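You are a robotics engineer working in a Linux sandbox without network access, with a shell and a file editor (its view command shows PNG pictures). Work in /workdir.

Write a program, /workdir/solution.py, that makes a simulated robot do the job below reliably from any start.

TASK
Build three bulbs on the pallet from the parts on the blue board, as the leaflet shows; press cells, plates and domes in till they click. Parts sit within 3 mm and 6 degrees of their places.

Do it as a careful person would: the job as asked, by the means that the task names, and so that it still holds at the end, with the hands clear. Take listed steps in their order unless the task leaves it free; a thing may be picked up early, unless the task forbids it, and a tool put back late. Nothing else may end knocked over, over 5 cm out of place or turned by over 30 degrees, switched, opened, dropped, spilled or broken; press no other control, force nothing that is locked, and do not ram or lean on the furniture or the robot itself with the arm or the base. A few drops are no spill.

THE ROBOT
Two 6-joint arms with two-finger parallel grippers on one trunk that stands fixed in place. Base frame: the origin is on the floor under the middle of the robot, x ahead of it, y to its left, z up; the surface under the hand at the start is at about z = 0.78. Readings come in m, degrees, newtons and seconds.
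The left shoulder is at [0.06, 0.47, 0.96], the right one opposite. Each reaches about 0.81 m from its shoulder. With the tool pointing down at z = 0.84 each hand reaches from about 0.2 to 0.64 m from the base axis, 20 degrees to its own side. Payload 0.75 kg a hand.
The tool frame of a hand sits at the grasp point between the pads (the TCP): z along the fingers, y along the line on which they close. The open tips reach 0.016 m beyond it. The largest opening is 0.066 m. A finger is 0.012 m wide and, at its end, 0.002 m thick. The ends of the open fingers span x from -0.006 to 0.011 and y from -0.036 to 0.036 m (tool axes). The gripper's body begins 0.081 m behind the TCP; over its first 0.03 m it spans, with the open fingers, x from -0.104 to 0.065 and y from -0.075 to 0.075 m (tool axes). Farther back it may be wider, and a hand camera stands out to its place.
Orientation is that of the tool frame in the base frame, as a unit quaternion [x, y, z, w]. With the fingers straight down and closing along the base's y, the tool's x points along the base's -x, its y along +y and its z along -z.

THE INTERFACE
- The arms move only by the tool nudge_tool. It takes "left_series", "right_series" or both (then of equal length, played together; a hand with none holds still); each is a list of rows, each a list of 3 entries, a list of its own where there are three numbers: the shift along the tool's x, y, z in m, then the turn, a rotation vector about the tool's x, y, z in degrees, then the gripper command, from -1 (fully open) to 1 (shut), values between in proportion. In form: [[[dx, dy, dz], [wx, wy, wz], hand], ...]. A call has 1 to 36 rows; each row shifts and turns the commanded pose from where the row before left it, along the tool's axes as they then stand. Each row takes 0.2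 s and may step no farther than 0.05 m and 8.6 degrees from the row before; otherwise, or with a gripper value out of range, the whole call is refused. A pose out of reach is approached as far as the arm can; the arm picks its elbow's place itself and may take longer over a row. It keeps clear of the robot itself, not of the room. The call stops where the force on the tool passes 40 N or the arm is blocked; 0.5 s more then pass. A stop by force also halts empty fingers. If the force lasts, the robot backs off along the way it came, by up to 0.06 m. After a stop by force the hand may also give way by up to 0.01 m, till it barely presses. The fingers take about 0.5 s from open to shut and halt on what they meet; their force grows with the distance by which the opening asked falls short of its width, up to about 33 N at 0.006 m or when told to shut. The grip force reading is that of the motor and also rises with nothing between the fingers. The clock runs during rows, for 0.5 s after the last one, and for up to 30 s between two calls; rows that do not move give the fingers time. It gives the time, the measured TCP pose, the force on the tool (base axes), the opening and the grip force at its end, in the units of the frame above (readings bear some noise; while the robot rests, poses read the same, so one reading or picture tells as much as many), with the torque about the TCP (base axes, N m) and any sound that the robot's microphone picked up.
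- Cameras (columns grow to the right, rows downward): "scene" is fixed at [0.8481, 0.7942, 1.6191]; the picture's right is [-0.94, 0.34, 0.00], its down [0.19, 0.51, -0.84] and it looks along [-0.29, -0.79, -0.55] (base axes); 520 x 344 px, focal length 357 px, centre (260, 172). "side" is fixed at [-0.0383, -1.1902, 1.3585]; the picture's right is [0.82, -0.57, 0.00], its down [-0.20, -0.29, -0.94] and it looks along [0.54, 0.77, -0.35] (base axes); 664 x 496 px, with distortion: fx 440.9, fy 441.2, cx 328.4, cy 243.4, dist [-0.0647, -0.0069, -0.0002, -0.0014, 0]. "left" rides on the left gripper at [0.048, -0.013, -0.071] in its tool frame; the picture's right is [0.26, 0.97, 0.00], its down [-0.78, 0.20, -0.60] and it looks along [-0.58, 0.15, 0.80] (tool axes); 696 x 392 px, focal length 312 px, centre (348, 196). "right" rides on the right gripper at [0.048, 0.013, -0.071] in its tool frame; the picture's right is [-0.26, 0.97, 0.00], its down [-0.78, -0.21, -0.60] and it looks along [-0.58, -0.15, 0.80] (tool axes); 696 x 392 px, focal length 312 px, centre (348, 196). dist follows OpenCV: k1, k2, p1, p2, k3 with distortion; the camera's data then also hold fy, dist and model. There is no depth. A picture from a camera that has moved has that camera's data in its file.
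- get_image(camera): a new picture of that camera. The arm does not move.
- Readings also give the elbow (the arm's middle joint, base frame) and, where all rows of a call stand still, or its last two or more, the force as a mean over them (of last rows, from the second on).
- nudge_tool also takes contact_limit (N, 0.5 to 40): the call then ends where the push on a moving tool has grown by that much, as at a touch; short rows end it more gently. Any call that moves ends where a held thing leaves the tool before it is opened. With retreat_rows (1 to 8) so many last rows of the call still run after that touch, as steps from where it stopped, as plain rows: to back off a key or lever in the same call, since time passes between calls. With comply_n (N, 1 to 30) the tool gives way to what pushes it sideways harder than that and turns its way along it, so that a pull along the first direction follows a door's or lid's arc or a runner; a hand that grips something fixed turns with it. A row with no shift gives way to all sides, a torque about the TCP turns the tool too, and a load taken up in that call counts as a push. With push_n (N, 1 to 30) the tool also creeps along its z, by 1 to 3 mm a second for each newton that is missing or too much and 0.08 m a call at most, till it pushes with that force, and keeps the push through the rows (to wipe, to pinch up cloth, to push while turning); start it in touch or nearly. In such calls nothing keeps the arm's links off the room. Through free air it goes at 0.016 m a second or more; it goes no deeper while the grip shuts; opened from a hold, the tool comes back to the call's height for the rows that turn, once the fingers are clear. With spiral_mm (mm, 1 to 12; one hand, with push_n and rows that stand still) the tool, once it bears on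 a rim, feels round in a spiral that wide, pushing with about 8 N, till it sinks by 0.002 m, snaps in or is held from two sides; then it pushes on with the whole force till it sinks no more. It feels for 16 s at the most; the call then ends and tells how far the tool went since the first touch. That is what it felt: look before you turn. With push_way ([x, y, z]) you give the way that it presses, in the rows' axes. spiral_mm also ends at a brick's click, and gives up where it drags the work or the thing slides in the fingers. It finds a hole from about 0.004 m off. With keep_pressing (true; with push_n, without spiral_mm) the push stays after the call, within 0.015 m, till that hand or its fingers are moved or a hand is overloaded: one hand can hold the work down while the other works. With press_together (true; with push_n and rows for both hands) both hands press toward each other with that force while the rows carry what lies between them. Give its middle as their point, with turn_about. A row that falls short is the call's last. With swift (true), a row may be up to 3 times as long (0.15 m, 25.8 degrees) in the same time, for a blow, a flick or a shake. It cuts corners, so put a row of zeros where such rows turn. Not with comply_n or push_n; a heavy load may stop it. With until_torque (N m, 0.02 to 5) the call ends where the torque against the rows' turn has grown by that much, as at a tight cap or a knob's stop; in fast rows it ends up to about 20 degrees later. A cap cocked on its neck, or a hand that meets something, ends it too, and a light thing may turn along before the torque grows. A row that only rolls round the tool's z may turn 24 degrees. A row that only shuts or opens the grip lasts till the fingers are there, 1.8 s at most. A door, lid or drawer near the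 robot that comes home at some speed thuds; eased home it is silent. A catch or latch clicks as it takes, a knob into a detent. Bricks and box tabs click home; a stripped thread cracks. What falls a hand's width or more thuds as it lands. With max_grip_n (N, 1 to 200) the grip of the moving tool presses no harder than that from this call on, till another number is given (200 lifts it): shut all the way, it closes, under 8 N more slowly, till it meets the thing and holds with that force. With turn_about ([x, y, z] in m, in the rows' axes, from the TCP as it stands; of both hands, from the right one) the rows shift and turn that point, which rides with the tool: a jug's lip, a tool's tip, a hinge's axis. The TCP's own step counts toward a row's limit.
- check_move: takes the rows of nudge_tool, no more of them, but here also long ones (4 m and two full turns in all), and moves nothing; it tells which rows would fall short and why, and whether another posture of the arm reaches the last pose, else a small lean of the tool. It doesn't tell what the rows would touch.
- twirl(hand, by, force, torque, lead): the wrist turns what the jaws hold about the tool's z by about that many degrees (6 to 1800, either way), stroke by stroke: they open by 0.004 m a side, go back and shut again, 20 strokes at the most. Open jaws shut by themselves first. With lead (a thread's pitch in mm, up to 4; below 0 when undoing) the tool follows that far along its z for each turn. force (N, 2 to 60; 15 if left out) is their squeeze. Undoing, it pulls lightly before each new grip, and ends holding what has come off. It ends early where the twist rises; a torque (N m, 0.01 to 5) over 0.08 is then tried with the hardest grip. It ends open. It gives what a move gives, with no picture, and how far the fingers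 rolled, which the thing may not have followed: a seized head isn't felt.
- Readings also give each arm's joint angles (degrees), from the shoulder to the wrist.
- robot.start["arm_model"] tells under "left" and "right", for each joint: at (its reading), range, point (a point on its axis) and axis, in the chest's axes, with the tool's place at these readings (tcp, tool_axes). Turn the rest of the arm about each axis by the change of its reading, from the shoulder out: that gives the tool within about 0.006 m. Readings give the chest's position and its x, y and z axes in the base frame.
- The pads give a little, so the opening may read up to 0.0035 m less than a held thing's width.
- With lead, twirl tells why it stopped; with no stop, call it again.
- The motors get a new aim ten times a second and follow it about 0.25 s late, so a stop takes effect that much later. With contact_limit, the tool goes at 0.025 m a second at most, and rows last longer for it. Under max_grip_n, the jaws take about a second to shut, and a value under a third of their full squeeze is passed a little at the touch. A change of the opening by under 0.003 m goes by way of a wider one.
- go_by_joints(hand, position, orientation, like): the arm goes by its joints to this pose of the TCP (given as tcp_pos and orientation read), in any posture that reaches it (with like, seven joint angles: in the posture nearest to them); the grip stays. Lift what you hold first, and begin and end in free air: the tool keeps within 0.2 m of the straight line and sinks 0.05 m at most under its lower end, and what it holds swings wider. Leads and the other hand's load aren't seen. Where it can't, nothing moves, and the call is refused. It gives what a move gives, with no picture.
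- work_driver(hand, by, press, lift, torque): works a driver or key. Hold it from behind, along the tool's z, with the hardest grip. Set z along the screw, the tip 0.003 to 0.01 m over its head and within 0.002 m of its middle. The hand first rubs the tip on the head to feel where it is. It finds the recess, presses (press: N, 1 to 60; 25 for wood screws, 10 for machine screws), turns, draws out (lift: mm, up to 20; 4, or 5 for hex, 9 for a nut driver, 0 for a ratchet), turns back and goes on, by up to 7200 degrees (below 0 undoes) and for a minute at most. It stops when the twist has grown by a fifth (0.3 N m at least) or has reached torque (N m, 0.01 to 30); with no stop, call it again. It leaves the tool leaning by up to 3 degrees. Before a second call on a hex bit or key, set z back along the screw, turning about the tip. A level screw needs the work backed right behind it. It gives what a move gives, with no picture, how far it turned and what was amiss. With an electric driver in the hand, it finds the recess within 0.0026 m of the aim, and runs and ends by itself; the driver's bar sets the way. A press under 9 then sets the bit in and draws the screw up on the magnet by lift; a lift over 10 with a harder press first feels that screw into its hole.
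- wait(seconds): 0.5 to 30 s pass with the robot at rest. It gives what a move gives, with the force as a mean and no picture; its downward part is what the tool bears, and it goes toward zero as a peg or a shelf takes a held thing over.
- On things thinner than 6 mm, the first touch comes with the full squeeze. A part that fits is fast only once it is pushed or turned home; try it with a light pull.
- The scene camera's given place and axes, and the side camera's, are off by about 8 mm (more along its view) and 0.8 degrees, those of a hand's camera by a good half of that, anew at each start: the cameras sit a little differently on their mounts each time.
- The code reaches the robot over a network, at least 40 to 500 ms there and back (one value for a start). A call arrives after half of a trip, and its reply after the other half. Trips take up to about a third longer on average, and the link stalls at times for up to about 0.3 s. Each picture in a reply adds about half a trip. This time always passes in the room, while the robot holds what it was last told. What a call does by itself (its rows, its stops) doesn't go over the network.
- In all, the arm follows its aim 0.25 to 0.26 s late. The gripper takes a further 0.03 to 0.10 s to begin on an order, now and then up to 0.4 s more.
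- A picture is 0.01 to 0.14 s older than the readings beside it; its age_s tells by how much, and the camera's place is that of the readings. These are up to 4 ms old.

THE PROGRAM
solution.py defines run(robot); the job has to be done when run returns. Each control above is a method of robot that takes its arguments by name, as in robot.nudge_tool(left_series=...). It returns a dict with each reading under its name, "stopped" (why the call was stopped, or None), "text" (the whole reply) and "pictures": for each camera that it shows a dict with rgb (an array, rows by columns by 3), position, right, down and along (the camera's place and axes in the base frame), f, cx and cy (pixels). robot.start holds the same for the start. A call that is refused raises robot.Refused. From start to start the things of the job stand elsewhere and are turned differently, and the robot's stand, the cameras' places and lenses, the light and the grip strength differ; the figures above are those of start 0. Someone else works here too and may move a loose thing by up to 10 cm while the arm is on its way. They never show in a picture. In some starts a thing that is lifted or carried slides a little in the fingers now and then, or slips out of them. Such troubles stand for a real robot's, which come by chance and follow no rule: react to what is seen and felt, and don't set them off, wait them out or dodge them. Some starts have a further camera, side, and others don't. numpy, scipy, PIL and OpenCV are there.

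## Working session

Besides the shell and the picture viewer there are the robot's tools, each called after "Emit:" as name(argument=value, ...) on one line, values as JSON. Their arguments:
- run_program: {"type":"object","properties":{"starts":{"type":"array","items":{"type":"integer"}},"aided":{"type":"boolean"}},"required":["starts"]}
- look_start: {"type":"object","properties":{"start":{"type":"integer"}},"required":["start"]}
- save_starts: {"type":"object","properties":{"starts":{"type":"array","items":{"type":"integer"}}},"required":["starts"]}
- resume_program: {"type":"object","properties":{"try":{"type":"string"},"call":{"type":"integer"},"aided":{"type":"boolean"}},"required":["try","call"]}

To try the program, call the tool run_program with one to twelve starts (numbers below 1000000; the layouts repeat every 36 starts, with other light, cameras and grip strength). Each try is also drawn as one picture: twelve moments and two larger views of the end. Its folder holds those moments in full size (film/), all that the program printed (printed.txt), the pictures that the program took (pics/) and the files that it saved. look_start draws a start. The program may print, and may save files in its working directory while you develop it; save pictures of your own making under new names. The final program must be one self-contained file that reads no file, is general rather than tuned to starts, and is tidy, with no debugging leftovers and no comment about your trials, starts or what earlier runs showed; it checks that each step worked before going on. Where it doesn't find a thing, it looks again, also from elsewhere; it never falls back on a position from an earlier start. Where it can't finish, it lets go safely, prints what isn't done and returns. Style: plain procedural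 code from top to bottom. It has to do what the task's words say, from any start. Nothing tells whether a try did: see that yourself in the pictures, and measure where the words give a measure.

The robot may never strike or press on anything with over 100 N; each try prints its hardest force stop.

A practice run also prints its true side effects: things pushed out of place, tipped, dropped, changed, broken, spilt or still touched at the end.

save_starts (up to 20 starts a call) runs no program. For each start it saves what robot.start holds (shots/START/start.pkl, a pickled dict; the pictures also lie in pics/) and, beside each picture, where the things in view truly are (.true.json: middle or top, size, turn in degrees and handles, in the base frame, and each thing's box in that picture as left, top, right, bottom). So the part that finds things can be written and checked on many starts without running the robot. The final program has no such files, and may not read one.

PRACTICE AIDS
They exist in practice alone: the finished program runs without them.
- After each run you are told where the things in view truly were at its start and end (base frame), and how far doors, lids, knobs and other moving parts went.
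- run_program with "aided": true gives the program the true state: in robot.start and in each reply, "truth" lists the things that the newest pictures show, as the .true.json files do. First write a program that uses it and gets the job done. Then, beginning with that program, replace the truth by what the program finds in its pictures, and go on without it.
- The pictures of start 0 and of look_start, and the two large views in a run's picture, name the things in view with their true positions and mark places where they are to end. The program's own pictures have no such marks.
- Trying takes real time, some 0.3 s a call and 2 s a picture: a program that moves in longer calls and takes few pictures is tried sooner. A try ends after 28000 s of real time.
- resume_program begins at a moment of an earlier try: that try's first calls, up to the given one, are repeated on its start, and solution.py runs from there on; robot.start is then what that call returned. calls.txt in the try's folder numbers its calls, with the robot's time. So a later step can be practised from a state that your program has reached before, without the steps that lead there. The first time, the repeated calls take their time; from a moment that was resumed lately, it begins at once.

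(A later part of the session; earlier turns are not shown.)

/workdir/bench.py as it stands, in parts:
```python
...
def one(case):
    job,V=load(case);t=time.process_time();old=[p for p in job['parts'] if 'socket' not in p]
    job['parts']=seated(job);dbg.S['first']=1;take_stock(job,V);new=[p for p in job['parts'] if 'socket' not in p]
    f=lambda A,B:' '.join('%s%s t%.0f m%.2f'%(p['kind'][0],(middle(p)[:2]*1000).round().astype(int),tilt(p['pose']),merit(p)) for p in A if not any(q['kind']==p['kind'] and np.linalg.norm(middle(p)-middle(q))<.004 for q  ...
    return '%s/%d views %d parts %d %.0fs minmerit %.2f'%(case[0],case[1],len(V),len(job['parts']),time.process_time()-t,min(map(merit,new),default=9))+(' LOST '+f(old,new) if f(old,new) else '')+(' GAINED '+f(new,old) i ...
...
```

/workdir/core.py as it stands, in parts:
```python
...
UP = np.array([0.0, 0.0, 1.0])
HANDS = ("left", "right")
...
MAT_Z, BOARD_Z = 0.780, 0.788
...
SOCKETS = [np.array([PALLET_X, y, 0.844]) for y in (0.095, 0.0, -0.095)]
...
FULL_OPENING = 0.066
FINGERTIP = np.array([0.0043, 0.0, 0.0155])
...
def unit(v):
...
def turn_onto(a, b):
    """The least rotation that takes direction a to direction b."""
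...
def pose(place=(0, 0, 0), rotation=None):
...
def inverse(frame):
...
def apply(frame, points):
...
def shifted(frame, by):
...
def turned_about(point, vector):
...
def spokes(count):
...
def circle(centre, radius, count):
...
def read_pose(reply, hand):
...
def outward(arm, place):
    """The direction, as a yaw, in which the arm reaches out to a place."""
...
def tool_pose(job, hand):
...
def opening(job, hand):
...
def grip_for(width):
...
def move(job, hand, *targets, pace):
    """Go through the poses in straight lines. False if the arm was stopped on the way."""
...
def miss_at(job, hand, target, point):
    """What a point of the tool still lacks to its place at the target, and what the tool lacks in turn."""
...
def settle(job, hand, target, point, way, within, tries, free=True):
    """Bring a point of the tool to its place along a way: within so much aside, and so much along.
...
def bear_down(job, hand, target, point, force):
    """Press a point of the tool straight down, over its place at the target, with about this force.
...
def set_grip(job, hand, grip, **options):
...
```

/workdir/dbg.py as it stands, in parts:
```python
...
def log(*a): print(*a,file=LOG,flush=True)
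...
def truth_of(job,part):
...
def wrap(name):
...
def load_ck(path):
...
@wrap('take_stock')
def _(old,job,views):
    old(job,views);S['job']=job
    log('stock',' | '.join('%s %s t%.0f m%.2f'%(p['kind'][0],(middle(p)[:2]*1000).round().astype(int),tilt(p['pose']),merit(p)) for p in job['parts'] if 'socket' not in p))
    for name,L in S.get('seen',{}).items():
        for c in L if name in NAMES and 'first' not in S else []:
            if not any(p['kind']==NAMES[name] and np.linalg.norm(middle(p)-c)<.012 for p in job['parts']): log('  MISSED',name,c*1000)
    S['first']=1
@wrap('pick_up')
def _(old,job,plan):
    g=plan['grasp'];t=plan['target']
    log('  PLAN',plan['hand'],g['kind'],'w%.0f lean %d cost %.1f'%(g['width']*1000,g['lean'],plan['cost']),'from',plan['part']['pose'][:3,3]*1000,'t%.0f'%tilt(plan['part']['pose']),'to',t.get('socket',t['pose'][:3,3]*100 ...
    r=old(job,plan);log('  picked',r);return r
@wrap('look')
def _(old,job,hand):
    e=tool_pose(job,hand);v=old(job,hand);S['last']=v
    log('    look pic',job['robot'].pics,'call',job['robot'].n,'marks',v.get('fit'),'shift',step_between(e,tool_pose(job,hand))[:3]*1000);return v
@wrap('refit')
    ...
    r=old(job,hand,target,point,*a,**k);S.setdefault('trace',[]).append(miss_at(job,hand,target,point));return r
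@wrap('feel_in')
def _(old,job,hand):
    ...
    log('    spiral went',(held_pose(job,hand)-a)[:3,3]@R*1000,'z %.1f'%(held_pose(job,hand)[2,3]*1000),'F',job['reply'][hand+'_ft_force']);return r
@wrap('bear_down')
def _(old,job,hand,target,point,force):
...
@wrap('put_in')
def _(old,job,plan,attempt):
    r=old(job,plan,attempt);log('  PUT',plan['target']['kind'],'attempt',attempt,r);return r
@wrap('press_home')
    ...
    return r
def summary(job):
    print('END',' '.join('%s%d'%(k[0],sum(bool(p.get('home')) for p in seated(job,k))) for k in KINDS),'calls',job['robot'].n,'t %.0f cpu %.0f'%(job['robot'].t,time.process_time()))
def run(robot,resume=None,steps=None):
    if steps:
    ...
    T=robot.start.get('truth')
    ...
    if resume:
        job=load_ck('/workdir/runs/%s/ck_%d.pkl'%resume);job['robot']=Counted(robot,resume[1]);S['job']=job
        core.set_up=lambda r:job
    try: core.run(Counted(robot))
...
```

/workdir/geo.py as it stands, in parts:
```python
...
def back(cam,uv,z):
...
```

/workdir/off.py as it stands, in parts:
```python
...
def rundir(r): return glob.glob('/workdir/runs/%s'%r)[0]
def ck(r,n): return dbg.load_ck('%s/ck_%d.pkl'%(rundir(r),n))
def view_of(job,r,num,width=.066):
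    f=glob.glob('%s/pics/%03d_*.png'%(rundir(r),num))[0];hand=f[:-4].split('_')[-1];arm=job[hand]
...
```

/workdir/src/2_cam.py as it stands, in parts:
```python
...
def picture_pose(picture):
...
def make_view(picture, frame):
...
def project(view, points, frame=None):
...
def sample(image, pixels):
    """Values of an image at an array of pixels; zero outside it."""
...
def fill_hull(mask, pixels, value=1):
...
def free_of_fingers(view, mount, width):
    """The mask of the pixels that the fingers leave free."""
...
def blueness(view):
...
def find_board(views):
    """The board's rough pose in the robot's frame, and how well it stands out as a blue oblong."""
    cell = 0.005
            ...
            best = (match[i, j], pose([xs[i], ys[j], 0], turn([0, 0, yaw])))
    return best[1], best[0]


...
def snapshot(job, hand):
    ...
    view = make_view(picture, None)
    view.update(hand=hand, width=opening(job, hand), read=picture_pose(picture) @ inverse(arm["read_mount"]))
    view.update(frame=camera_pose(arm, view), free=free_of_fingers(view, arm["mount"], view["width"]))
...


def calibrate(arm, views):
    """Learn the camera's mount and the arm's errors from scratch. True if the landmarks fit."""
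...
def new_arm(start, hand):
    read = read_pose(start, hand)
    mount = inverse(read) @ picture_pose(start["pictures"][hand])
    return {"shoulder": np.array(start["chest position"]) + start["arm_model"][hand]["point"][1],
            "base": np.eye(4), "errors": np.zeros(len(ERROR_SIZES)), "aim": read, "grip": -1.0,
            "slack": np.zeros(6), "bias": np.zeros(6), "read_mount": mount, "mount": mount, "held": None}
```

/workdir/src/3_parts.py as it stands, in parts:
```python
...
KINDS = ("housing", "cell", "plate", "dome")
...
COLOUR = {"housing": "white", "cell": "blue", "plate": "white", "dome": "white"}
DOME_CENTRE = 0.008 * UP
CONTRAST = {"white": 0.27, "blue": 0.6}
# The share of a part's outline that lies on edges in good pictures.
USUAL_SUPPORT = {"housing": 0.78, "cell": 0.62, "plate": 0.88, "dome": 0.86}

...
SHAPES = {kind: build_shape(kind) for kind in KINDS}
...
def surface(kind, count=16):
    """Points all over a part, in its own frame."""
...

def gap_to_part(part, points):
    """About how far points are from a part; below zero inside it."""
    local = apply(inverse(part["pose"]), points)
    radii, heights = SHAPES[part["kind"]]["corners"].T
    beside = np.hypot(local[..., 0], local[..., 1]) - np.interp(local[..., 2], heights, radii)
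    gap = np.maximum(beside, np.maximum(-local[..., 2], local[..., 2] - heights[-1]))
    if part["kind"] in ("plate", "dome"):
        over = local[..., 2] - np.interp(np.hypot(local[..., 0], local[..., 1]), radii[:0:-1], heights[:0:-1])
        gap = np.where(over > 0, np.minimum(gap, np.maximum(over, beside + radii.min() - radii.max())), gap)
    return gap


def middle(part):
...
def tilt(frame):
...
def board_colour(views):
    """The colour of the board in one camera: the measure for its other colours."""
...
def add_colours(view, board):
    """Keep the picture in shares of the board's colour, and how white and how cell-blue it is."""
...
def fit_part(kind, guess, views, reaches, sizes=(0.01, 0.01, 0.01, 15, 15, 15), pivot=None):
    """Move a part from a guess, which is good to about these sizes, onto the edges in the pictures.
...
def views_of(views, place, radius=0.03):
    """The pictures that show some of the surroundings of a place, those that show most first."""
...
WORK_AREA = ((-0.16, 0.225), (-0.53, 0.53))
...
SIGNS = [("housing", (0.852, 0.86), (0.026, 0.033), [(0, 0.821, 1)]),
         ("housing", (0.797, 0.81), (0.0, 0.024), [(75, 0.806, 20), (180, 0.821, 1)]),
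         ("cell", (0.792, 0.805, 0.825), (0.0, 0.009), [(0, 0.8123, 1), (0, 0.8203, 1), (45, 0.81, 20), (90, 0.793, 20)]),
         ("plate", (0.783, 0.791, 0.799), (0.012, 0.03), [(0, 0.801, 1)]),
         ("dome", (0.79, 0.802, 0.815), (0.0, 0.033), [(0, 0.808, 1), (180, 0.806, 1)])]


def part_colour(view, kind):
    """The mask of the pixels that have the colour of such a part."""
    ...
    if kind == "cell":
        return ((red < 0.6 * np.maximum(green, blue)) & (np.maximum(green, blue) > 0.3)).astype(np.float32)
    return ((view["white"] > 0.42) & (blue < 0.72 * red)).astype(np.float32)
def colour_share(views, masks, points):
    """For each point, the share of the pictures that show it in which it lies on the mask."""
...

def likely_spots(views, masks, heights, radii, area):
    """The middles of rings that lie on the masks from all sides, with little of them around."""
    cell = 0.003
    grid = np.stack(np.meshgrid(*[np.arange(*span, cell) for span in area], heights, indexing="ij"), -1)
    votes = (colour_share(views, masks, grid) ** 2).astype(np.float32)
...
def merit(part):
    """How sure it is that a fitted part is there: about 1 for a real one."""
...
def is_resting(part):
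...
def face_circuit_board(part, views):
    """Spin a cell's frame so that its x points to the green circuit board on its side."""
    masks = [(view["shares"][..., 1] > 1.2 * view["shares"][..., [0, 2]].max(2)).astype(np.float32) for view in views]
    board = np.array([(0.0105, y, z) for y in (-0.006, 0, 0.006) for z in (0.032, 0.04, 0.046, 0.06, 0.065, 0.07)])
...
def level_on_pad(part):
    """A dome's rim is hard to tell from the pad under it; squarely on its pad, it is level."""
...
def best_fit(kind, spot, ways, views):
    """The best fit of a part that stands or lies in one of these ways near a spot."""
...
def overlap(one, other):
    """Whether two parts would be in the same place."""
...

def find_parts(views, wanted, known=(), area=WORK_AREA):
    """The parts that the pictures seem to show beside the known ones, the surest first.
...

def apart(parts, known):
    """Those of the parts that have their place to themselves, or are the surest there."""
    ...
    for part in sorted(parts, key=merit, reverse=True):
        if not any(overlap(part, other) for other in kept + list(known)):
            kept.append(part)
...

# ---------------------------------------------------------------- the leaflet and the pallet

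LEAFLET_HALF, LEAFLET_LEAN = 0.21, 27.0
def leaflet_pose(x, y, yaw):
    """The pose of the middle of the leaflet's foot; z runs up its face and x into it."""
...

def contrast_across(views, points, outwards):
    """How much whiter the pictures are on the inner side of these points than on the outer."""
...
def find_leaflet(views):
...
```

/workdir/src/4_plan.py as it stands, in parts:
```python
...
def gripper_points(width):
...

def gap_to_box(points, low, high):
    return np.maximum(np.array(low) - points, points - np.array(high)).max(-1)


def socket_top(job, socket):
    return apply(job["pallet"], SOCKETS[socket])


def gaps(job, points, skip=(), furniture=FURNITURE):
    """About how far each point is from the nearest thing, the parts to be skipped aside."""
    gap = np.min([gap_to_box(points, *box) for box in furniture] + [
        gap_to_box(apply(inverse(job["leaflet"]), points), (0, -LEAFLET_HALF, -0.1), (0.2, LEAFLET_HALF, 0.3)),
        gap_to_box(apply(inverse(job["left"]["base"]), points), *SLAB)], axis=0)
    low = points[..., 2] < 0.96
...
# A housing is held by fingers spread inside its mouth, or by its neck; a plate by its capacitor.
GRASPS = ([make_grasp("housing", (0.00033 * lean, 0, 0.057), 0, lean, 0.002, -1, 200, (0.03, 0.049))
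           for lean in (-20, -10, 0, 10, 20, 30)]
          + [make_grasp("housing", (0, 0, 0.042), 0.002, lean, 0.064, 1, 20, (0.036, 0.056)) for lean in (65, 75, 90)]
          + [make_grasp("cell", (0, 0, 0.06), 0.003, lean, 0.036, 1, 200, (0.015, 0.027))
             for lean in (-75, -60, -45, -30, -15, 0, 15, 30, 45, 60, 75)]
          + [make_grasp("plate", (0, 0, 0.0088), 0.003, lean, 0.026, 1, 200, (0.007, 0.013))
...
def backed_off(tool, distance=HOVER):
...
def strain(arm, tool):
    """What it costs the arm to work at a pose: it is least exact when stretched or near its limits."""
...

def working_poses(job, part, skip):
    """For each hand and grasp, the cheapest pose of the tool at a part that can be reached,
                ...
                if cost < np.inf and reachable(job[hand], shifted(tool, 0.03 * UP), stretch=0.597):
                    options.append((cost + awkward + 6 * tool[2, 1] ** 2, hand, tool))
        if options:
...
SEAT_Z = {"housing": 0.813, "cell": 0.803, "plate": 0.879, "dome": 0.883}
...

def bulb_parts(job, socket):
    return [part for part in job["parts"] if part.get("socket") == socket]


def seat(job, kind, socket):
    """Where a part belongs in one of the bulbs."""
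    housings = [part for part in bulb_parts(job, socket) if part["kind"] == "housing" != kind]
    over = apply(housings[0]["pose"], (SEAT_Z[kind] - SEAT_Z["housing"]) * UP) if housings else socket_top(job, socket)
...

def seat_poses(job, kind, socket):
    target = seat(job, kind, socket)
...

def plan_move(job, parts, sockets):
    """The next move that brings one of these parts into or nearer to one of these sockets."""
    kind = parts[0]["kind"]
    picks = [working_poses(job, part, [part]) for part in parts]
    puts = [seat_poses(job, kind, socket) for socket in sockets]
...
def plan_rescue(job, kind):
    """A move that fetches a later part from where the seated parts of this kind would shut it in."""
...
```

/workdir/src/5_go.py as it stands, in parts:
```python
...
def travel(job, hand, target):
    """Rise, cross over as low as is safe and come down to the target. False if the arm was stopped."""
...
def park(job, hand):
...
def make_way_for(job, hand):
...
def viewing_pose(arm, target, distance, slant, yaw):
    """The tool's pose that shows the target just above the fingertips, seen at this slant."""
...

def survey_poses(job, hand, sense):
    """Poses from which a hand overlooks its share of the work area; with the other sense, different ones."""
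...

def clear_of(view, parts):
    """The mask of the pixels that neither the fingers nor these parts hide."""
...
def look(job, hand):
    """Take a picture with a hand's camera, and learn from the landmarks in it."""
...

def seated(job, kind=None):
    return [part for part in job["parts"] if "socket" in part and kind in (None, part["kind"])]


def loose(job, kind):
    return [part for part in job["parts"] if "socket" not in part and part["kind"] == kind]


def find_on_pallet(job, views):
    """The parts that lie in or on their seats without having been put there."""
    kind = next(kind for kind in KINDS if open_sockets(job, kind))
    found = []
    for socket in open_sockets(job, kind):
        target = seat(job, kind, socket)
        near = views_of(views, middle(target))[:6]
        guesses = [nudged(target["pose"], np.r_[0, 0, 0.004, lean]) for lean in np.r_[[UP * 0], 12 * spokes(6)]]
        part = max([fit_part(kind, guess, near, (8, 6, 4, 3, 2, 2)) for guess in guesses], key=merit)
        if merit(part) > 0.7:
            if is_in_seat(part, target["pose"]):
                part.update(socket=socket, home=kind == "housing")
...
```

View /workdir/v/a.png

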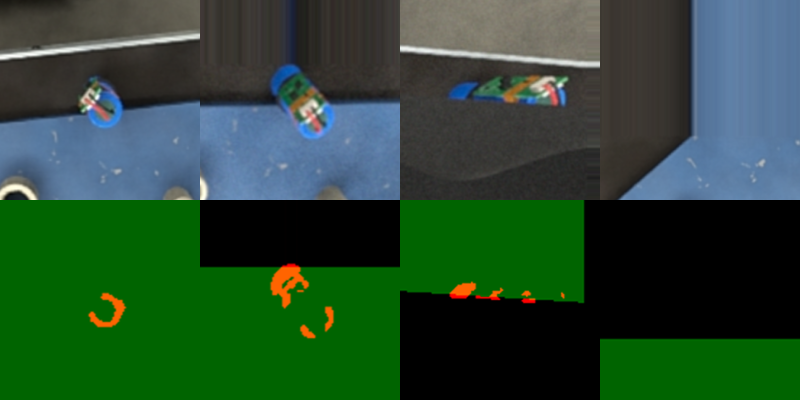

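```bash
cd /workdir && cp -r src v/src_ctx4 && python3 - <<'E'
import re
def sub(f,a,b,n=1):
    s=open(f).read();assert s.count(a)>=1,(f,a);open(f,'w').write(s.replace(a,b) if n==0 else s.replace(a,b,n))
f='src/3_parts.py'
sub(f,'''DOME_CENTRE = 0.008 * UP
''','''DOME_CENTRE = 0.008 * UP
# The inside of a housing: heights, and the radii there.
BORE = ((0.011, 0.042, 0.058, 0.0649, 0.065), (0.0125, 0.02, 0.026, 0.026, 0.031))
''')
sub(f,'''def gap_to_part(part, points):
    """About how far points are from a part; below zero inside it."""
    local = apply(inverse(part["pose"]), points)
    radii, heights = SHAPES[part["kind"]]["corners"].T
    beside = np.hypot(local[..., 0], local[..., 1]) - np.interp(local[..., 2], heights, radii)
    gap = np.maximum(beside, np.maximum(-local[..., 2], local[..., 2] - heights[-1]))
    if part["kind"] in ("plate", "dome"):
        over = local[..., 2] - np.interp(np.hypot(local[..., 0], local[..., 1]), radii[:0:-1], heights[:0:-1])
        gap = np.where(over > 0, np.minimum(gap, np.maximum(over, beside + radii.min() - radii.max())), gap)
    return gap
''','''def gap_to_part(part, points, hollow=True):
    """About how far points are from a part; below zero inside it."""
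    local = apply(inverse(part["pose"]), points)
    out, up = np.hypot(local[..., 0], local[..., 1]), local[..., 2]
    radii, heights = SHAPES[part["kind"]]["corners"].T
    beside = out - np.interp(up, heights, radii)
    gap = np.maximum(beside, np.maximum(-up, up - heights[-1]))
    if part["kind"] in ("plate", "dome"):
        over = up - np.interp(out, radii[:0:-1], heights[:0:-1])
        gap = np.where(over > 0, np.minimum(gap, np.maximum(over, beside + radii.min() - radii.max())), gap)
    if part["kind"] == "housing" and hollow:
        gap = np.maximum(gap, np.minimum(np.interp(up, *BORE) - out, up - BORE[0][0]))
    return gap
''')
sub(f,'''         ("housing", (0.797, 0.81), (0.0, 0.024), [(75, 0.806, 20), (180, 0.821, 1)]),
''','')
sub(f,'''[(0, 0.808, 1), (180, 0.806, 1)])]''','''[(0, 0.808, 1), (180, 0.806, 1)]),
         ("housing", (0.797, 0.81), (0.0, 0.024), [(75, 0.806, 20), (180, 0.821, 1)])]''')
sub(f,'''def part_colour(view, kind):''','''def is_green(view):
    return view["shares"][..., 1] > 1.2 * view["shares"][..., [0, 2]].max(2)


def part_colour(view, kind):''')
sub(f,'''        return ((red < 0.6 * np.maximum(green, blue)) & (np.maximum(green, blue) > 0.3)).astype(np.float32)''',
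'''        return (((red < 0.6 * blue) | is_green(view)) & (np.maximum(green, blue) > 0.3)).astype(np.float32)''')
sub(f,'''[(view["shares"][..., 1] > 1.2 * view["shares"][..., [0, 2]].max(2)).astype(np.float32) for view in views]''','''[is_green(view).astype(np.float32) for view in views]''')
s=open(f).read()
a=s.index('def find_parts(');b=s.index('def apart(')
s=s[:a]+'''def find_parts(views, wanted, known, leaflet):
    """The parts that the pictures seem to show beside the known ones, the surest first.
    The search for a kind ends once the wanted number of them is sure."""
    found = []
    for kind, heights, radii, ways in SIGNS:
        masks, tries = [part_colour(view, kind) for view in views], 0
        for spot in likely_spots(views, masks, heights, radii) if wanted[kind] else []:
            sure = apart([part for part in found if merit(part) > 0.85], known)
            if tries == 10 or sum(part["kind"] == kind for part in sure) >= wanted[kind]:
                break
            near = views_of(views, spot)[:8]
            if near and min([gap_to_leaflet(leaflet, spot)] + [gap_to_part(part, spot, False) for part in sure + known]) > 0:
                part, tries = best_fit(kind, spot, ways, near), tries + 1
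                coloured = colour_share(views, masks, apply(part["pose"], surface(kind))).mean()
                if merit(part) > 0.4 and is_resting(part) and coloured > 0.3:
                    found.append(part)
    return apart(found, known)


'''+s[b:]
s=s.replace('kept + list(known)','kept + known')
s=s.replace('def likely_spots(views, masks, heights, radii, area):','def likely_spots(views, masks, heights, radii):').replace('for span in area], heights','for span in WORK_AREA], heights')
s=s.replace('''def contrast_across(''','''def gap_to_box(points, low, high):
    return np.maximum(np.array(low) - points, points - np.array(high)).max(-1)


def gap_to_leaflet(leaflet, points):
    return gap_to_box(apply(inverse(leaflet), points), (0, -LEAFLET_HALF, -0.1), (0.2, LEAFLET_HALF, 0.3))


def contrast_across(''').replace('the leaflet and the pallet','the leaflet')
open(f,'w').write(s)

f='src/4_plan.py'
sub(f,'''def gap_to_box(points, low, high):
    return np.maximum(np.array(low) - points, points - np.array(high)).max(-1)


''','')
sub(f,'''        gap_to_box(apply(inverse(job["leaflet"]), points), (0, -LEAFLET_HALF, -0.1), (0.2, LEAFLET_HALF, 0.3)),
        gap_to_box(apply''','''        gap_to_leaflet(job["leaflet"], points), gap_to_box(apply''')
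sub(f,'''(0.00033 * lean, 0, 0.057), 0, lean, 0.002, -1, 200, (0.03, 0.049))''','''(0.00032 * lean, 0, 0.053), 0, lean, 0.002, -1, 200, (0.026, 0.06))''')
sub(f,'''                    options.append((cost + awkward + 6 * tool[2, 1] ** 2, hand, tool))''','''                    failures = sum(is_like(tool, failed) for failed in job["failed"])
                    options.append((cost + awkward + 6 * tool[2, 1] ** 2 + 3 * failures, hand, tool))''')
sub(f,'''def working_poses(''','''def is_like(tool, other):
    return np.linalg.norm(tool[:3, 3] - other[:3, 3]) < 0.02 and abs(tool[:3, 1] @ other[:3, 1]) > 0.9


def working_poses(''')
sub(f,'''    target = seat(job, kind, socket)
    if kind == "cell":
        target["pose"] = shifted(target["pose"], 0.015 * UP)
    poses = working_poses(job, target, bulb_parts(job, socket))
    return {key: value for key, value in poses.items() if kind != "cell" or -45 <= GRASPS[key[1]]["lean"] <= 60}
''','''    """The poses in which a part can be let go at its seat; a cell drops the last of the way."""
    target = seat(job, kind, socket)
    if kind == "cell":
        target["pose"] = shifted(target["pose"], 0.017 * UP)
    return working_poses(job, target, squatters(job, kind, socket))
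''')
sub(f,'''def seat_poses(''','''def squatters(job, kind, socket):
    """The loose parts of a kind that lie askew on their seat in a bulb."""
    return [part for part in loose(job, kind) if overlap(part, seat(job, kind, socket))]


def seat_poses(''')
sub(f,'''def bulb_parts(job, socket):
    return [part for part in job["parts"] if part.get("socket") == socket]
''','''def seated(job, kind=None):
    return [part for part in job["parts"] if "socket" in part and kind in (None, part["kind"])]


def loose(job, kind):
    return [part for part in job["parts"] if "socket" not in part and part["kind"] == kind]


def open_sockets(job, kind):
    return [socket for socket in range(3) if all(part["socket"] != socket for part in seated(job, kind))]


def kind_due(job):
    """The kind of part whose turn it is; None once all are in."""
    return next((kind for kind in KINDS if open_sockets(job, kind)), None)
''')
sub(f,'''    housings = [part for part in bulb_parts(job, socket) if part["kind"] == "housing" != kind]''','''    housings = [part for part in seated(job, "housing") if part["socket"] == socket and kind != "housing"]''')
sub(f,'''def plan_move(job, parts, sockets):
    """The next move that brings one of these parts into or nearer to one of these sockets."""
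    kind = parts[0]["kind"]
''','''def plan_move(job, kind):
    """The next move that brings a part of this kind into or nearer to its seat."""
    parts, sockets = loose(job, kind), open_sockets(job, kind)
    parts, sockets = next(((squatters(job, kind, socket), [socket]) for socket in sockets
                           if squatters(job, kind, socket)), (parts, sockets))
''')

f='src/5_go.py'
s=open(f).read()
a=s.index('def survey_poses(');b=s.index('def clear_of(')
s=s[:a]+'''def viewing_poses(job, spots, height, count):
    """Poses of the hands, drawn anew each time, that together show these spots best and from all sides."""
    random, options, gains = job["random"], [], []
    for hand in HANDS:
        arm = job[hand]
        for target in random.choice(spots, 12 * count + 150):
            slant, yaw = random.uniform(0, 45), 0.7 * outward(arm, target) + random.uniform(-50, 50)
            tool = viewing_pose(arm, target, height / np.cos(np.radians(slant)), slant, yaw)
            if strain(arm, tool) < 10 and gaps(job, apply(tool, gripper_points(FULL_OPENING)[::5])).min() > height / 6:
                view = dict(arm["lens"], frame=tool @ arm["mount"])
                rays = spots - view["frame"][:3, 3]
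                sharpness = sample(view["free"], project(view, spots)) * (height / np.linalg.norm(rays, axis=1)) ** 3
                gains.append(sharpness[:, None, None] * (np.eye(3) - unit(rays)[:, :, None] * unit(rays)[:, None]))
                options.append((hand, tool))
    known, chosen = 0.1 * np.eye(3), []
    for _ in range(count if options else 0):
        best = np.argmax((np.linalg.det(known + np.array(gains)) ** -0.15).sum(1) * -1)
        known = known + gains[best]
        chosen.append(options[best])
    return sorted(chosen, key=lambda option: (option[0], -option[1][1, 3]))


def overview_poses(job):
    xs, ys = np.meshgrid(*[np.arange(*span, 0.05) for span in WORK_AREA])
    spots = np.stack([xs, ys, np.full_like(xs, 0.81)], -1).reshape(-1, 3)
    return viewing_poses(job, spots[gap_to_leaflet(job["leaflet"], spots) > 0], 0.33, 20)


'''+s[b:]
a=s.index('def seated(')
s=s[:a]+'''def tour(job, poses, shoot=look):
    """Take a picture at each of these poses."""
    views = []
    for hand, tool in poses:
        make_way_for(job, hand)
        job[hand]["grip"] = -1.0
        travel(job, hand, tool)
        views.append(shoot(job, hand))
    return views


def look_closely(job, place):
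    return tour(job, viewing_poses(job, np.r_[circle(place, 0.035, 8), [place + 0.035 * UP]], 0.2, 3))


# ---------------------------------------------------------------- taking stock

def is_in_seat(part, seat_pose):
    miss = part["pose"][:3, 3] - seat_pose[:3, 3]
    return np.linalg.norm(miss[:2]) < 0.003 and abs(miss[2]) < 0.004 and tilt(part["pose"]) < 6


def peering_into(view, housing):
    """The picture with all of a housing masked out but what its mouth shows."""
    hidden = np.zeros_like(view["free"])
    fill_hull(hidden, project(view, apply(housing["pose"], surface("housing"))))
    fill_hull(hidden, project(view, apply(housing["pose"], circle(BORE[0][-2] * UP, BORE[1][-2], 24))), 0)
    return dict(view, free=view["free"] * (1 - hidden))


def fit_on_seat(job, kind, socket, views):
    """The best fit of a part that is in its seat in a bulb, or lies askew on it."""
    target = seat(job, kind, socket)["pose"]
    views = views_of(views, apply(target, SHAPES[kind]["middle"]))[:6]
    if kind == "cell":
        views = [peering_into(view, seat(job, "housing", socket)) for view in views]
    raised = shifted(target, (0.02 if kind == "cell" else 0.007) * UP)
    guesses = [target] + [raised @ turned_about(0.01 * UP, 15 * way) for way in spokes(8)]
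    fits = [fit_part(kind, guess, views, reaches) for guess in guesses for reaches in ((10, 7, 5, 3, 2, 2), (4, 3, 2, 2))]
    part = dict(max(fits, key=merit), views=views)
    if is_in_seat(part, target):
        part.update(socket=socket, home=kind == "housing")
    return part


def take_stock(job, views, least):
    """Replace all that is known of the loose parts by what these pictures show with at least this merit."""
    wanted, due = {kind: 3 - len(seated(job, kind)) for kind in KINDS}, kind_due(job)
    found = [part for socket in open_sockets(job, due) for part in [fit_on_seat(job, due, socket, views)]
             if merit(part) > 0.65]
    found += [part for part in find_parts(views, wanted, seated(job) + found, job["leaflet"]) if merit(part) > least]
    job["parts"] = seated(job) + [part for kind in KINDS
                                  for part in [part for part in found if part["kind"] == kind][:wanted[kind]]]


def sort_out(job, views):
    """Take stock from an overview, and look more closely at what is unsure or may hide in a bulb."""
    take_stock(job, views, 0.4)
    due = kind_due(job)
    unsure = [part for kind in KINDS for part in loose(job, kind) if merit(part) < 0.75]
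    if due and sum(merit(part) > 0.75 for part in loose(job, due)) < len(open_sockets(job, due)):
        unsure += [seat(job, due, socket) for socket in open_sockets(job, due)]
    if unsure:
        take_stock(job, views + [view for part in unsure for view in look_closely(job, middle(part))], 0.6)
    job["in doubt"] = False


def survey(job):
    """Look over the whole work area anew, from other places than the last time."""
    sort_out(job, tour(job, overview_poses(job)))


def calibrate_hand(job, hand, poses):
    """Calibrate a hand on the board. Gives the pictures that it took, or none if it failed."""
    views = tour(job, [option for option in poses if option[0] == hand], snapshot)
    travel(job, hand, max(views, key=lambda view: (blueness(view) > 0.12).sum())["tool"])
    set_grip(job, hand, 0.0)
    views.append(snapshot(job, hand))
    if not calibrate(job[hand], views):
        return []
    job[hand]["board"] = board_colour(views)
    for view in views:
        add_colours(view, job[hand]["board"])
    return views


def set_up(job):
    """Find the board, calibrate both hands on it and find what is on it. False if the board is not found."""
    start = job["robot"].start
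    scene = make_view(start["pictures"]["scene"], picture_pose(start["pictures"]["scene"]))
    board = find_board([scene] + [job[hand]["lens"] for hand in HANDS])
    for hand in HANDS:
        job[hand]["base"] = inverse(board)
    poses, overview = overview_poses(job), []
    for hand in HANDS:
        views = calibrate_hand(job, hand, poses) or calibrate_hand(job, hand, overview_poses(job))
        if not views:
            return False
        overview += views
    job["leaflet"] = find_leaflet(overview)
    sort_out(job, overview)
    return True
'''
open(f,'w').write(s)
f='src/2_cam.py'
sub(f,'''    """The board's rough pose in the robot's frame, and how well it stands out as a blue oblong."""''','''    """The board's rough pose in the robot's frame: where a blue oblong of its size stands out best."""''')
sub(f,'return best[1], best[0]','return best[1]')
sub(f,'''    view.update(hand=hand, width=opening(job, hand), read=picture_pose(picture) @ inverse(arm["read_mount"]))''','''    view.update(hand=hand, width=opening(job, hand), tool=tool_pose(job, hand),
                read=picture_pose(picture) @ inverse(arm["read_mount"]))''')
sub(f,'''    read = read_pose(start, hand)
    mount = inverse(read) @ picture_pose(start["pictures"][hand])
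''','''    read, lens = read_pose(start, hand), make_view(start["pictures"][hand], picture_pose(start["pictures"][hand]))
    mount = inverse(read) @ lens["frame"]
    lens["free"] = free_of_fingers(lens, mount, start[hand + "_opening"])
''')
sub(f,'''"read_mount": mount, "mount": mount, "held": None}''','''"read_mount": mount, "mount": mount, "lens": lens,
            "held": None}''')
E
cat > src/6_do.py <<'E'
# ---------------------------------------------------------------- picking up

def aligned(frame, onto):
    """The frame moved onto another's origin and axis, with as little spin as can be."""
    return pose(onto[:3, 3], turn_onto(frame[:3, 2], onto[:3, 2]) @ frame[:3, :3])


def forget(job, part):
    job["parts"] = [other for other in job["parts"] if other is not part]


def refit(part, view):
    """Sharpen a part's pose with a new picture, or follow it if it has been shifted a little.
    False if the picture does not show the part there."""
    kind, views = part["kind"], [view] + part.get("views", [])[:5]
    stayed = fit_part(kind, part["pose"], views, (5, 3, 2, 2), (0.002, 0.002, 0.001, 3, 3, 3))
    here = merit(fit_part(kind, stayed["pose"], [view], (2, 2), (0.0004, 0.0004, 0.0004, 0.5, 0.5, 0.5)))
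    moved = max([fit_part(kind, part["pose"], [view], reaches, (0.005, 0.005, 0.0004, 1, 1, 5))
                 for reaches in ((25, 16, 12, 8, 5, 3, 2, 2), (9, 5, 3, 2, 2))], key=merit)
    if max(here, merit(moved)) < 0.55:
        return False
    part.update(level_on_pad(dict(stayed, views=views) if here > 0.75 * merit(moved) else dict(moved, views=[view])))
    return True


def take_hold(job, hand):
    """Shut on a part or spread in it. A housing creeps off fingers that spread hard, so those then ease."""
    grasp = job[hand]["held"]["grasp"]
    set_grip(job, hand, grasp["grip"], max_grip_n=grasp["force"])
    if grasp["grip"] < 0:
        set_grip(job, hand, grip_for(opening(job, hand) + 0.0015))


def is_holding(job, hand):
    """Whether the fingers halt where the part is; eased ones have to feel for it."""
    if job[hand]["held"]["grasp"]["grip"] < 0:
        take_hold(job, hand)
    return fingers_halted(job, hand)


def fingers_halted(job, hand):
    low, high = job[hand]["held"]["grasp"]["reads"]
    return low < opening(job, hand) < high


def check_hold(job, hand):
    """Measure how the part sits in the fingers. It is taken to have slid only if that fits clearly better."""
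    held = job[hand]["held"]
    view = dict(look(job, hand), frame=job[hand]["mount"])
    swing = 0.5 if held["kind"] == "dome" else 6
    fits = [fit_part(held["kind"], held["pose"], [view], reaches, (shift, 0.0007, shift, swing, swing, swing),
                     held["grasp"]["spot"])
            for shift, reaches in ((0.001, (4, 3, 2, 2)), (0.003, (12, 8, 5, 3, 2, 2)), (0.006, (30, 20, 12, 7, 4, 2, 2)))]
    fit = held["fit"] = max(fits, key=lambda fit: merit(fit) + 0.08 * (fit is fits[0]))
    if merit(fit) > 0.4:
        held["pose"] = fit["pose"]


def let_go(job, hand, width):
    """Bring the fingers to this opening and draw them back."""
    job[hand]["held"] = None
    set_grip(job, hand, grip_for(width))
    tool = tool_pose(job, hand)
    clear = shifted(backed_off(tool, 0.01), 0.01 * UP)
    move(job, hand, clear, shifted(backed_off(clear, 0.025), 0.015 * UP), pace=0.008)


def pick_up(job, plan):
    """Look at the part once more, grip it and lift it. True if it is then in the hand."""
    hand, grasp, part = plan["hand"], plan["grasp"], plan["part"]
    job[hand]["grip"] = grip_for(grasp["width"])
    planned = plan["pick"] @ inverse(grasp["tool"])
    if travel(job, hand, backed_off(plan["pick"])) and refit(part, look(job, hand)):
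        frame = aligned(planned, part["pose"])
        if np.linalg.norm(apply(frame, grasp["spot"]) - apply(planned, grasp["spot"])) > 0.008:
            return False
        tool = frame @ grasp["tool"]
        if settle(job, hand, tool, FINGERTIP, tool[:3, 2], (0.0013, 0.0015), 9):
            job[hand]["held"] = {"kind": part["kind"], "pose": inverse(tool_pose(job, hand)) @ frame, "grasp": grasp}
            take_hold(job, hand)
            lifted = shifted(tool_pose(job, hand), 0.04 * UP)
            if fingers_halted(job, hand) and move(job, hand, lifted, pace=0.007) and fingers_halted(job, hand):
                forget(job, part)
                check_hold(job, hand)
                return True
        let_go(job, hand, grasp["width"])
    job["failed"].append(plan["pick"])
    job["in doubt"] = True
    return False


# ---------------------------------------------------------------- putting down

RIM_Z = SEAT_Z["housing"] + SHAPES["housing"]["height"]
# For each kind of part, how high its foot is when it is lined up just clear of its seat, when it
# has surely entered it and at the deepest that it is to go in the fingers; and the most force to use.
FITTING = {"housing": (0.826, 0.8185, 0.815, 3), "cell": (0.827, 0.8195, 0.817, 2),
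           "plate": (0.888, 0, 0.875, 11), "dome": (0.889, 0, 0.879, 11)}
# Where to aim, one try after the other, if a part does not go in.
AIMS = np.r_[np.zeros((2, 3)), 0.0015 * spokes(3), -0.0025 * spokes(3)]
PRESS_HEIGHT = {"cell": 0.073, "plate": 0.015, "dome": 0.04}


def held_pose(job, hand):
    return tool_pose(job, hand) @ job[hand]["held"]["pose"]


def tool_for(job, plan, height):
    """The tool's pose at which the held part is upright over where it is aimed, its foot at this height."""
    held = job[plan["hand"]]["held"]["pose"]
    return aligned(plan["put"] @ held, pose([*plan["aim"][:2], height])) @ inverse(held)


def lower(job, plan, height, within, tries, free=True):
    hand = plan["hand"]
    return settle(job, hand, tool_for(job, plan, height), job[hand]["held"]["pose"][:3, 3], -UP, within, tries, free)


def press(job, hand, target, point, most):
    """Press a point of the tool down to its place at the target, the harder the longer it is held up,
    till it is there or something clicks."""
    clicks, force, before = job["clicks"], 2.0, np.inf
    for _ in range(16):
        height = -miss_at(job, hand, target, point)[2]
        force, before = force * (1.55 if height > before - 0.0007 else 1), height
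        if height < 0 or force > 1.1 * most or not bear_down(job, hand, target, point, force) or job["clicks"] > clicks:
            break


def bring_over(job, plan):
    """Carry the part to just above its target, and measure its hold again there. False if that fails."""
    hand, target = plan["hand"], plan["target"]
    height = BOARD_Z if "socket" not in target else SOCKETS[0][2] if target["kind"] == "housing" else RIM_Z
    if not travel(job, hand, tool_for(job, plan, height + 0.02)) or not is_holding(job, hand):
        return False
    check_hold(job, hand)
    return True


def put_in(job, plan):
    """Lower the held part to its target; press a plate or a dome till it clicks. True if it may be let go."""
    hand, kind, clicks = plan["hand"], plan["target"]["kind"], job["clicks"]
    if "socket" not in plan["target"]:
        lower(job, plan, BOARD_Z + 0.004, (0.002, 0.002), 6)
        lower(job, plan, BOARD_Z - 0.0005, (0.003, 0.001), 3, free=False)
        return held_pose(job, hand)[2, 3] < BOARD_Z + 0.004
    clear, entered, deepest, force = FITTING[kind]
    lower(job, plan, clear, (0.001, 0.0016), 10)
    lower(job, plan, max(deepest, SEAT_Z[kind] + 0.002), (0.003, 0.002), 1, free=False)
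    if job["clicks"] == clicks and fingers_halted(job, hand):
        press(job, hand, tool_for(job, plan, deepest), job[hand]["held"]["pose"][:3, 3], force)
    return job["clicks"] > clicks or held_pose(job, hand)[2, 3] < entered


def check_housing(job, hand, part):
    """See whether a housing that has been let go stands squarely in its socket."""
    fit = fit_on_seat(job, "housing", part["socket"], [look(job, hand)])
    if "socket" not in fit or merit(fit) < 0.75:
        fit = fit_on_seat(job, "housing", part["socket"], look_closely(job, middle(part)))
    forget(job, part)
    if merit(fit) > 0.6:
        job["parts"].append(fit)
    else:
        job["in doubt"] = True


def put_down(job, plan):
    """Put the held part at its target, let go and see where it has come to rest."""
    hand, target, clicks = plan["hand"], plan["target"], job["clicks"]
    for aside in AIMS:
        plan["aim"] = target["pose"][:3, 3] + aside
        if not fingers_halted(job, hand) or bring_over(job, plan) and put_in(job, plan):
            break
    lost = not fingers_halted(job, hand)
    part = dict(target, pose=aligned(held_pose(job, hand), target["pose"]))
    let_go(job, hand, opening(job, hand) + 0.007 if target["kind"] == "cell" and not lost else plan["grasp"]["width"])
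    part["home"] = job["clicks"] > clicks
    if lost and not part["home"]:
        job["in doubt"] = True
        return
    job["parts"].append(part)
    if "socket" not in part:
        job["in doubt"] |= not refit(part, look(job, hand))
    elif part["kind"] == "housing":
        check_housing(job, hand, part)


def press_home(job, part):
    """Press on a part's top with shut fingers. If it does not click, it counts as loose again."""
    top = shifted(seat(job, part["kind"], part["socket"])["pose"], PRESS_HEIGHT[part["kind"]] * UP)
    poses = working_poses(job, {"kind": "press", "pose": top}, [part])
    clicks = job["clicks"]
    if poses:
        (hand, _), (_, tool) = min(poses.items(), key=lambda item: item[1][0] + GRASPS[item[0][1]]["cost"])
        make_way_for(job, hand)
        job[hand]["grip"] = 1.0
        if travel(job, hand, shifted(tool, 0.026 * UP)):
            settle(job, hand, shifted(tool, 0.004 * UP), FINGERTIP, -UP, (0.0015, 0.002), 6)
            press(job, hand, shifted(tool, -0.013 * UP), FINGERTIP, 18)
            move(job, hand, shifted(tool, 0.036 * UP), pace=0.01)
        job["failed"] += [tool] * (job["clicks"] == clicks)
    part["home"] = job["clicks"] > clicks
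    if not part["home"]:
        del part["socket"]
        job["in doubt"] = True
E
cat > src/7_run.py <<'E'
# ---------------------------------------------------------------- the job

def step(job):
    """Do the next thing that is to be done. False if there is none, or no way to do it is found."""
    for part in seated(job):
        if not part["home"]:
            press_home(job, part)
            return True
    kind = kind_due(job)
    if kind is None:
        return False
    plan = None
    if not job["in doubt"] and loose(job, kind):
        plan = plan_rescue(job, kind) or plan_move(job, kind)
    if plan is None:
        job["surveys"] += 1
        if job["surveys"] > 4:
            return False
        survey(job)
        return True
    make_way_for(job, plan["hand"])
    if pick_up(job, plan):
        job["surveys"] = 0
        put_down(job, plan)
    return True


def new_job(robot):
    return {"robot": robot, "reply": robot.start, "random": np.random.default_rng(0), "clicks": 0, "surveys": 0,
            "in doubt": False, "parts": [], "failed": [], "pallet": np.eye(4), "leaflet": leaflet_pose(0.15, 0, 0),
            **{hand: new_arm(robot.start, hand) for hand in HANDS}}


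def run(robot):
    job = new_job(robot)
    if set_up(job):
        for _ in range(45):
            if not step(job):
                break
    for hand in HANDS:
        park(job, hand)
E
./build.sh; python3 - <<'E'
s=open('/workdir/dbg.py').read()
s=s.replace("def _(old,job,views):\n    old(job,views);","def _(old,job,views,least):\n    old(job,views,least);")
a=s.index("@wrap('feel_in')");b=s.index("@wrap('bear_down')");s=s[:a]+s[b:]
s=s.replace("""def _(old,job,plan,attempt):
    r=old(job,plan,attempt);log('  PUT',plan['target']['kind'],'attempt',attempt,r);return r""","""def _(old,job,plan):
    r=old(job,plan);log('  PUT',plan['target']['kind'],'aim',(plan['aim']-plan['target']['pose'][:3,3])[:2]*1000,r,'foot',(held_pose(job,plan['hand'])-plan['target']['pose'])[:3,3]*1000,'open %.1f'%(opening(job,plan['hand'])*1000));return r
@wrap('fit_on_seat')
def _(old,job,kind,socket,views):
    p=old(job,kind,socket,views);log('    onseat',kind,socket,'views',len(p['views']),'merit %.2f'%merit(p),'socket' in p,(p['pose']-seat(job,kind,socket)['pose'])[:3,3]*1000,'tilt %.1f'%tilt(p['pose']),truth_of(job,p) if merit(p)>.6 and 'robot' in job else '');return p
@wrap('look_closely')
def _(old,job,place):
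    log('  CLOSE',place*1000,'from pic',job['robot'].pics+1);return old(job,place)""")
s=s.replace("        core.set_up=lambda r:job","        upgrade(job);core.new_job=lambda r:job;core.set_up=lambda j:True")
s=s.replace("def summary(job):","""def upgrade(job):
    job.setdefault('failed',[]);job.setdefault('random',np.random.default_rng(0));job.setdefault('surveys',0);job.setdefault('in doubt',False)
    for h in HANDS:
        if 'lens' not in job[h]:
            v=dict(rgb=np.zeros((392,696,3),np.uint8),f=312.,centre=np.array([347.5,195.5]));v['free']=free_of_fingers(v,job[h]['mount'],.066);job[h]['lens']=v
def summary(job):""")
open('/workdir/dbg.py','w').write(s)
s=open('/workdir/off.py').read()
s=s.replace("def ck(r,n): return dbg.load_ck('%s/ck_%d.pkl'%(rundir(r),n))","def ck(r,n):\n    job=dbg.load_ck('%s/ck_%d.pkl'%(rundir(r),n));dbg.upgrade(job);return job")
open('/workdir/off.py','w').write(s)
s=open('/workdir/bench.py').read()
s=s.replace("take_stock(job,V)","take_stock(job,V,.4)")
open('/workdir/bench.py','w').write(s)
E
cat > solution.py <<'E'
import sys; sys.path.insert(0,'/workdir')
import dbg
def run(robot): dbg.run(robot)
E
export OMP_NUM_THREADS=1; time python3 bench.py 031 2>&1 | cut -c1-200
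```

```text
031_start101/40 views 16 parts 12 15s minmerit 0.68
031_start103/44 views 18 parts 12 11s minmerit 0.93
031_start103/125 views 18 parts 12 11s minmerit 0.71 LOST c[-133 -145] t0 m0.87 GAINED c[-132  237] t1 m0.74 c[-133 -142] t2 m0.71
031_start103/256 views 18 parts 12 3s minmerit 0.87
031_start103/310 views 18 parts 12 3s minmerit 0.71 GAINED c[-131  236] t1 m0.71
031_start73/44 views 18 parts 12 15s minmerit 0.75
031_start73/119 views 18 parts 11 14s minmerit 0.78
031_start75/44 views 18 parts 12 8s minmerit 0.91 GAINED c[-39  48] t0 m0.91
031_start75/264 views 19 parts 12 3s minmerit 0.86
031_start78/42 views 17 parts 12 11s minmerit 0.83
031_start78/146 views 18 parts 11 14s minmerit 0.80 LOST h[-154 -337] t76 m0.74
031_start78/186 views 18 parts 12 10s minmerit 0.85
031_start79/40 views 16 parts 12 6s minmerit 0.91
031_start79/191 views 17 parts 12 5s minmerit 0.88
031_start79/253 views 16 parts 11 5s minmerit 0.93
031_start79/341 views 17 parts 11 3s minmerit 0.93
031_start79/377 views 16 parts 11 3s minmerit 0.94
031_start80/40 views 16 parts 12 6s minmerit 0.91
031_start80/158 views 16 parts 12 15s minmerit 0.74
031_start80/217 views 16 parts 12 11s minmerit 0.72
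031_start80/253 views 16 parts 12 11s minmerit 0.76
031_start84/44 views 18 parts 12 16s minmerit 0.77
031_start86/42 views 17 parts 12 6s minmerit 0.72
031_start86/232 views 17 parts 12 2s minmerit 0.86 GAINED c[ 51 -92] t19 m0.95
031_start86/270 views 17 parts 12 4s minmerit 0.68 GAINED c[ 53 -93] t20 m0.82
031_start96/44 views 18 parts 12 8s minmerit 0.96
031_start98/44 views 18 parts 12 12s minmerit 0.85
031_start98/105 views 18 parts 12 6s minmerit 0.78
031_start98/156 views 18 parts 12 11s minmerit 0.86 GAINED c[-115   79] t0 m0.90
031_start99/42 views 17 parts 12 13s minmerit 0.93
031_start99/125 views 17 parts 12 14s minmerit 0.80 LOST h[ 57 -52] t67 m0.45 GAINED h[63 95] t17 m0.80
031_start99/165 views 17 parts 12 14s minmerit 0.71 LOST h[ 181 -193] t56 m0.52 GAINED h[63 95] t17 m0.71
real	2m40.022s
user	5m4.601s
sys	0m1.945s
```

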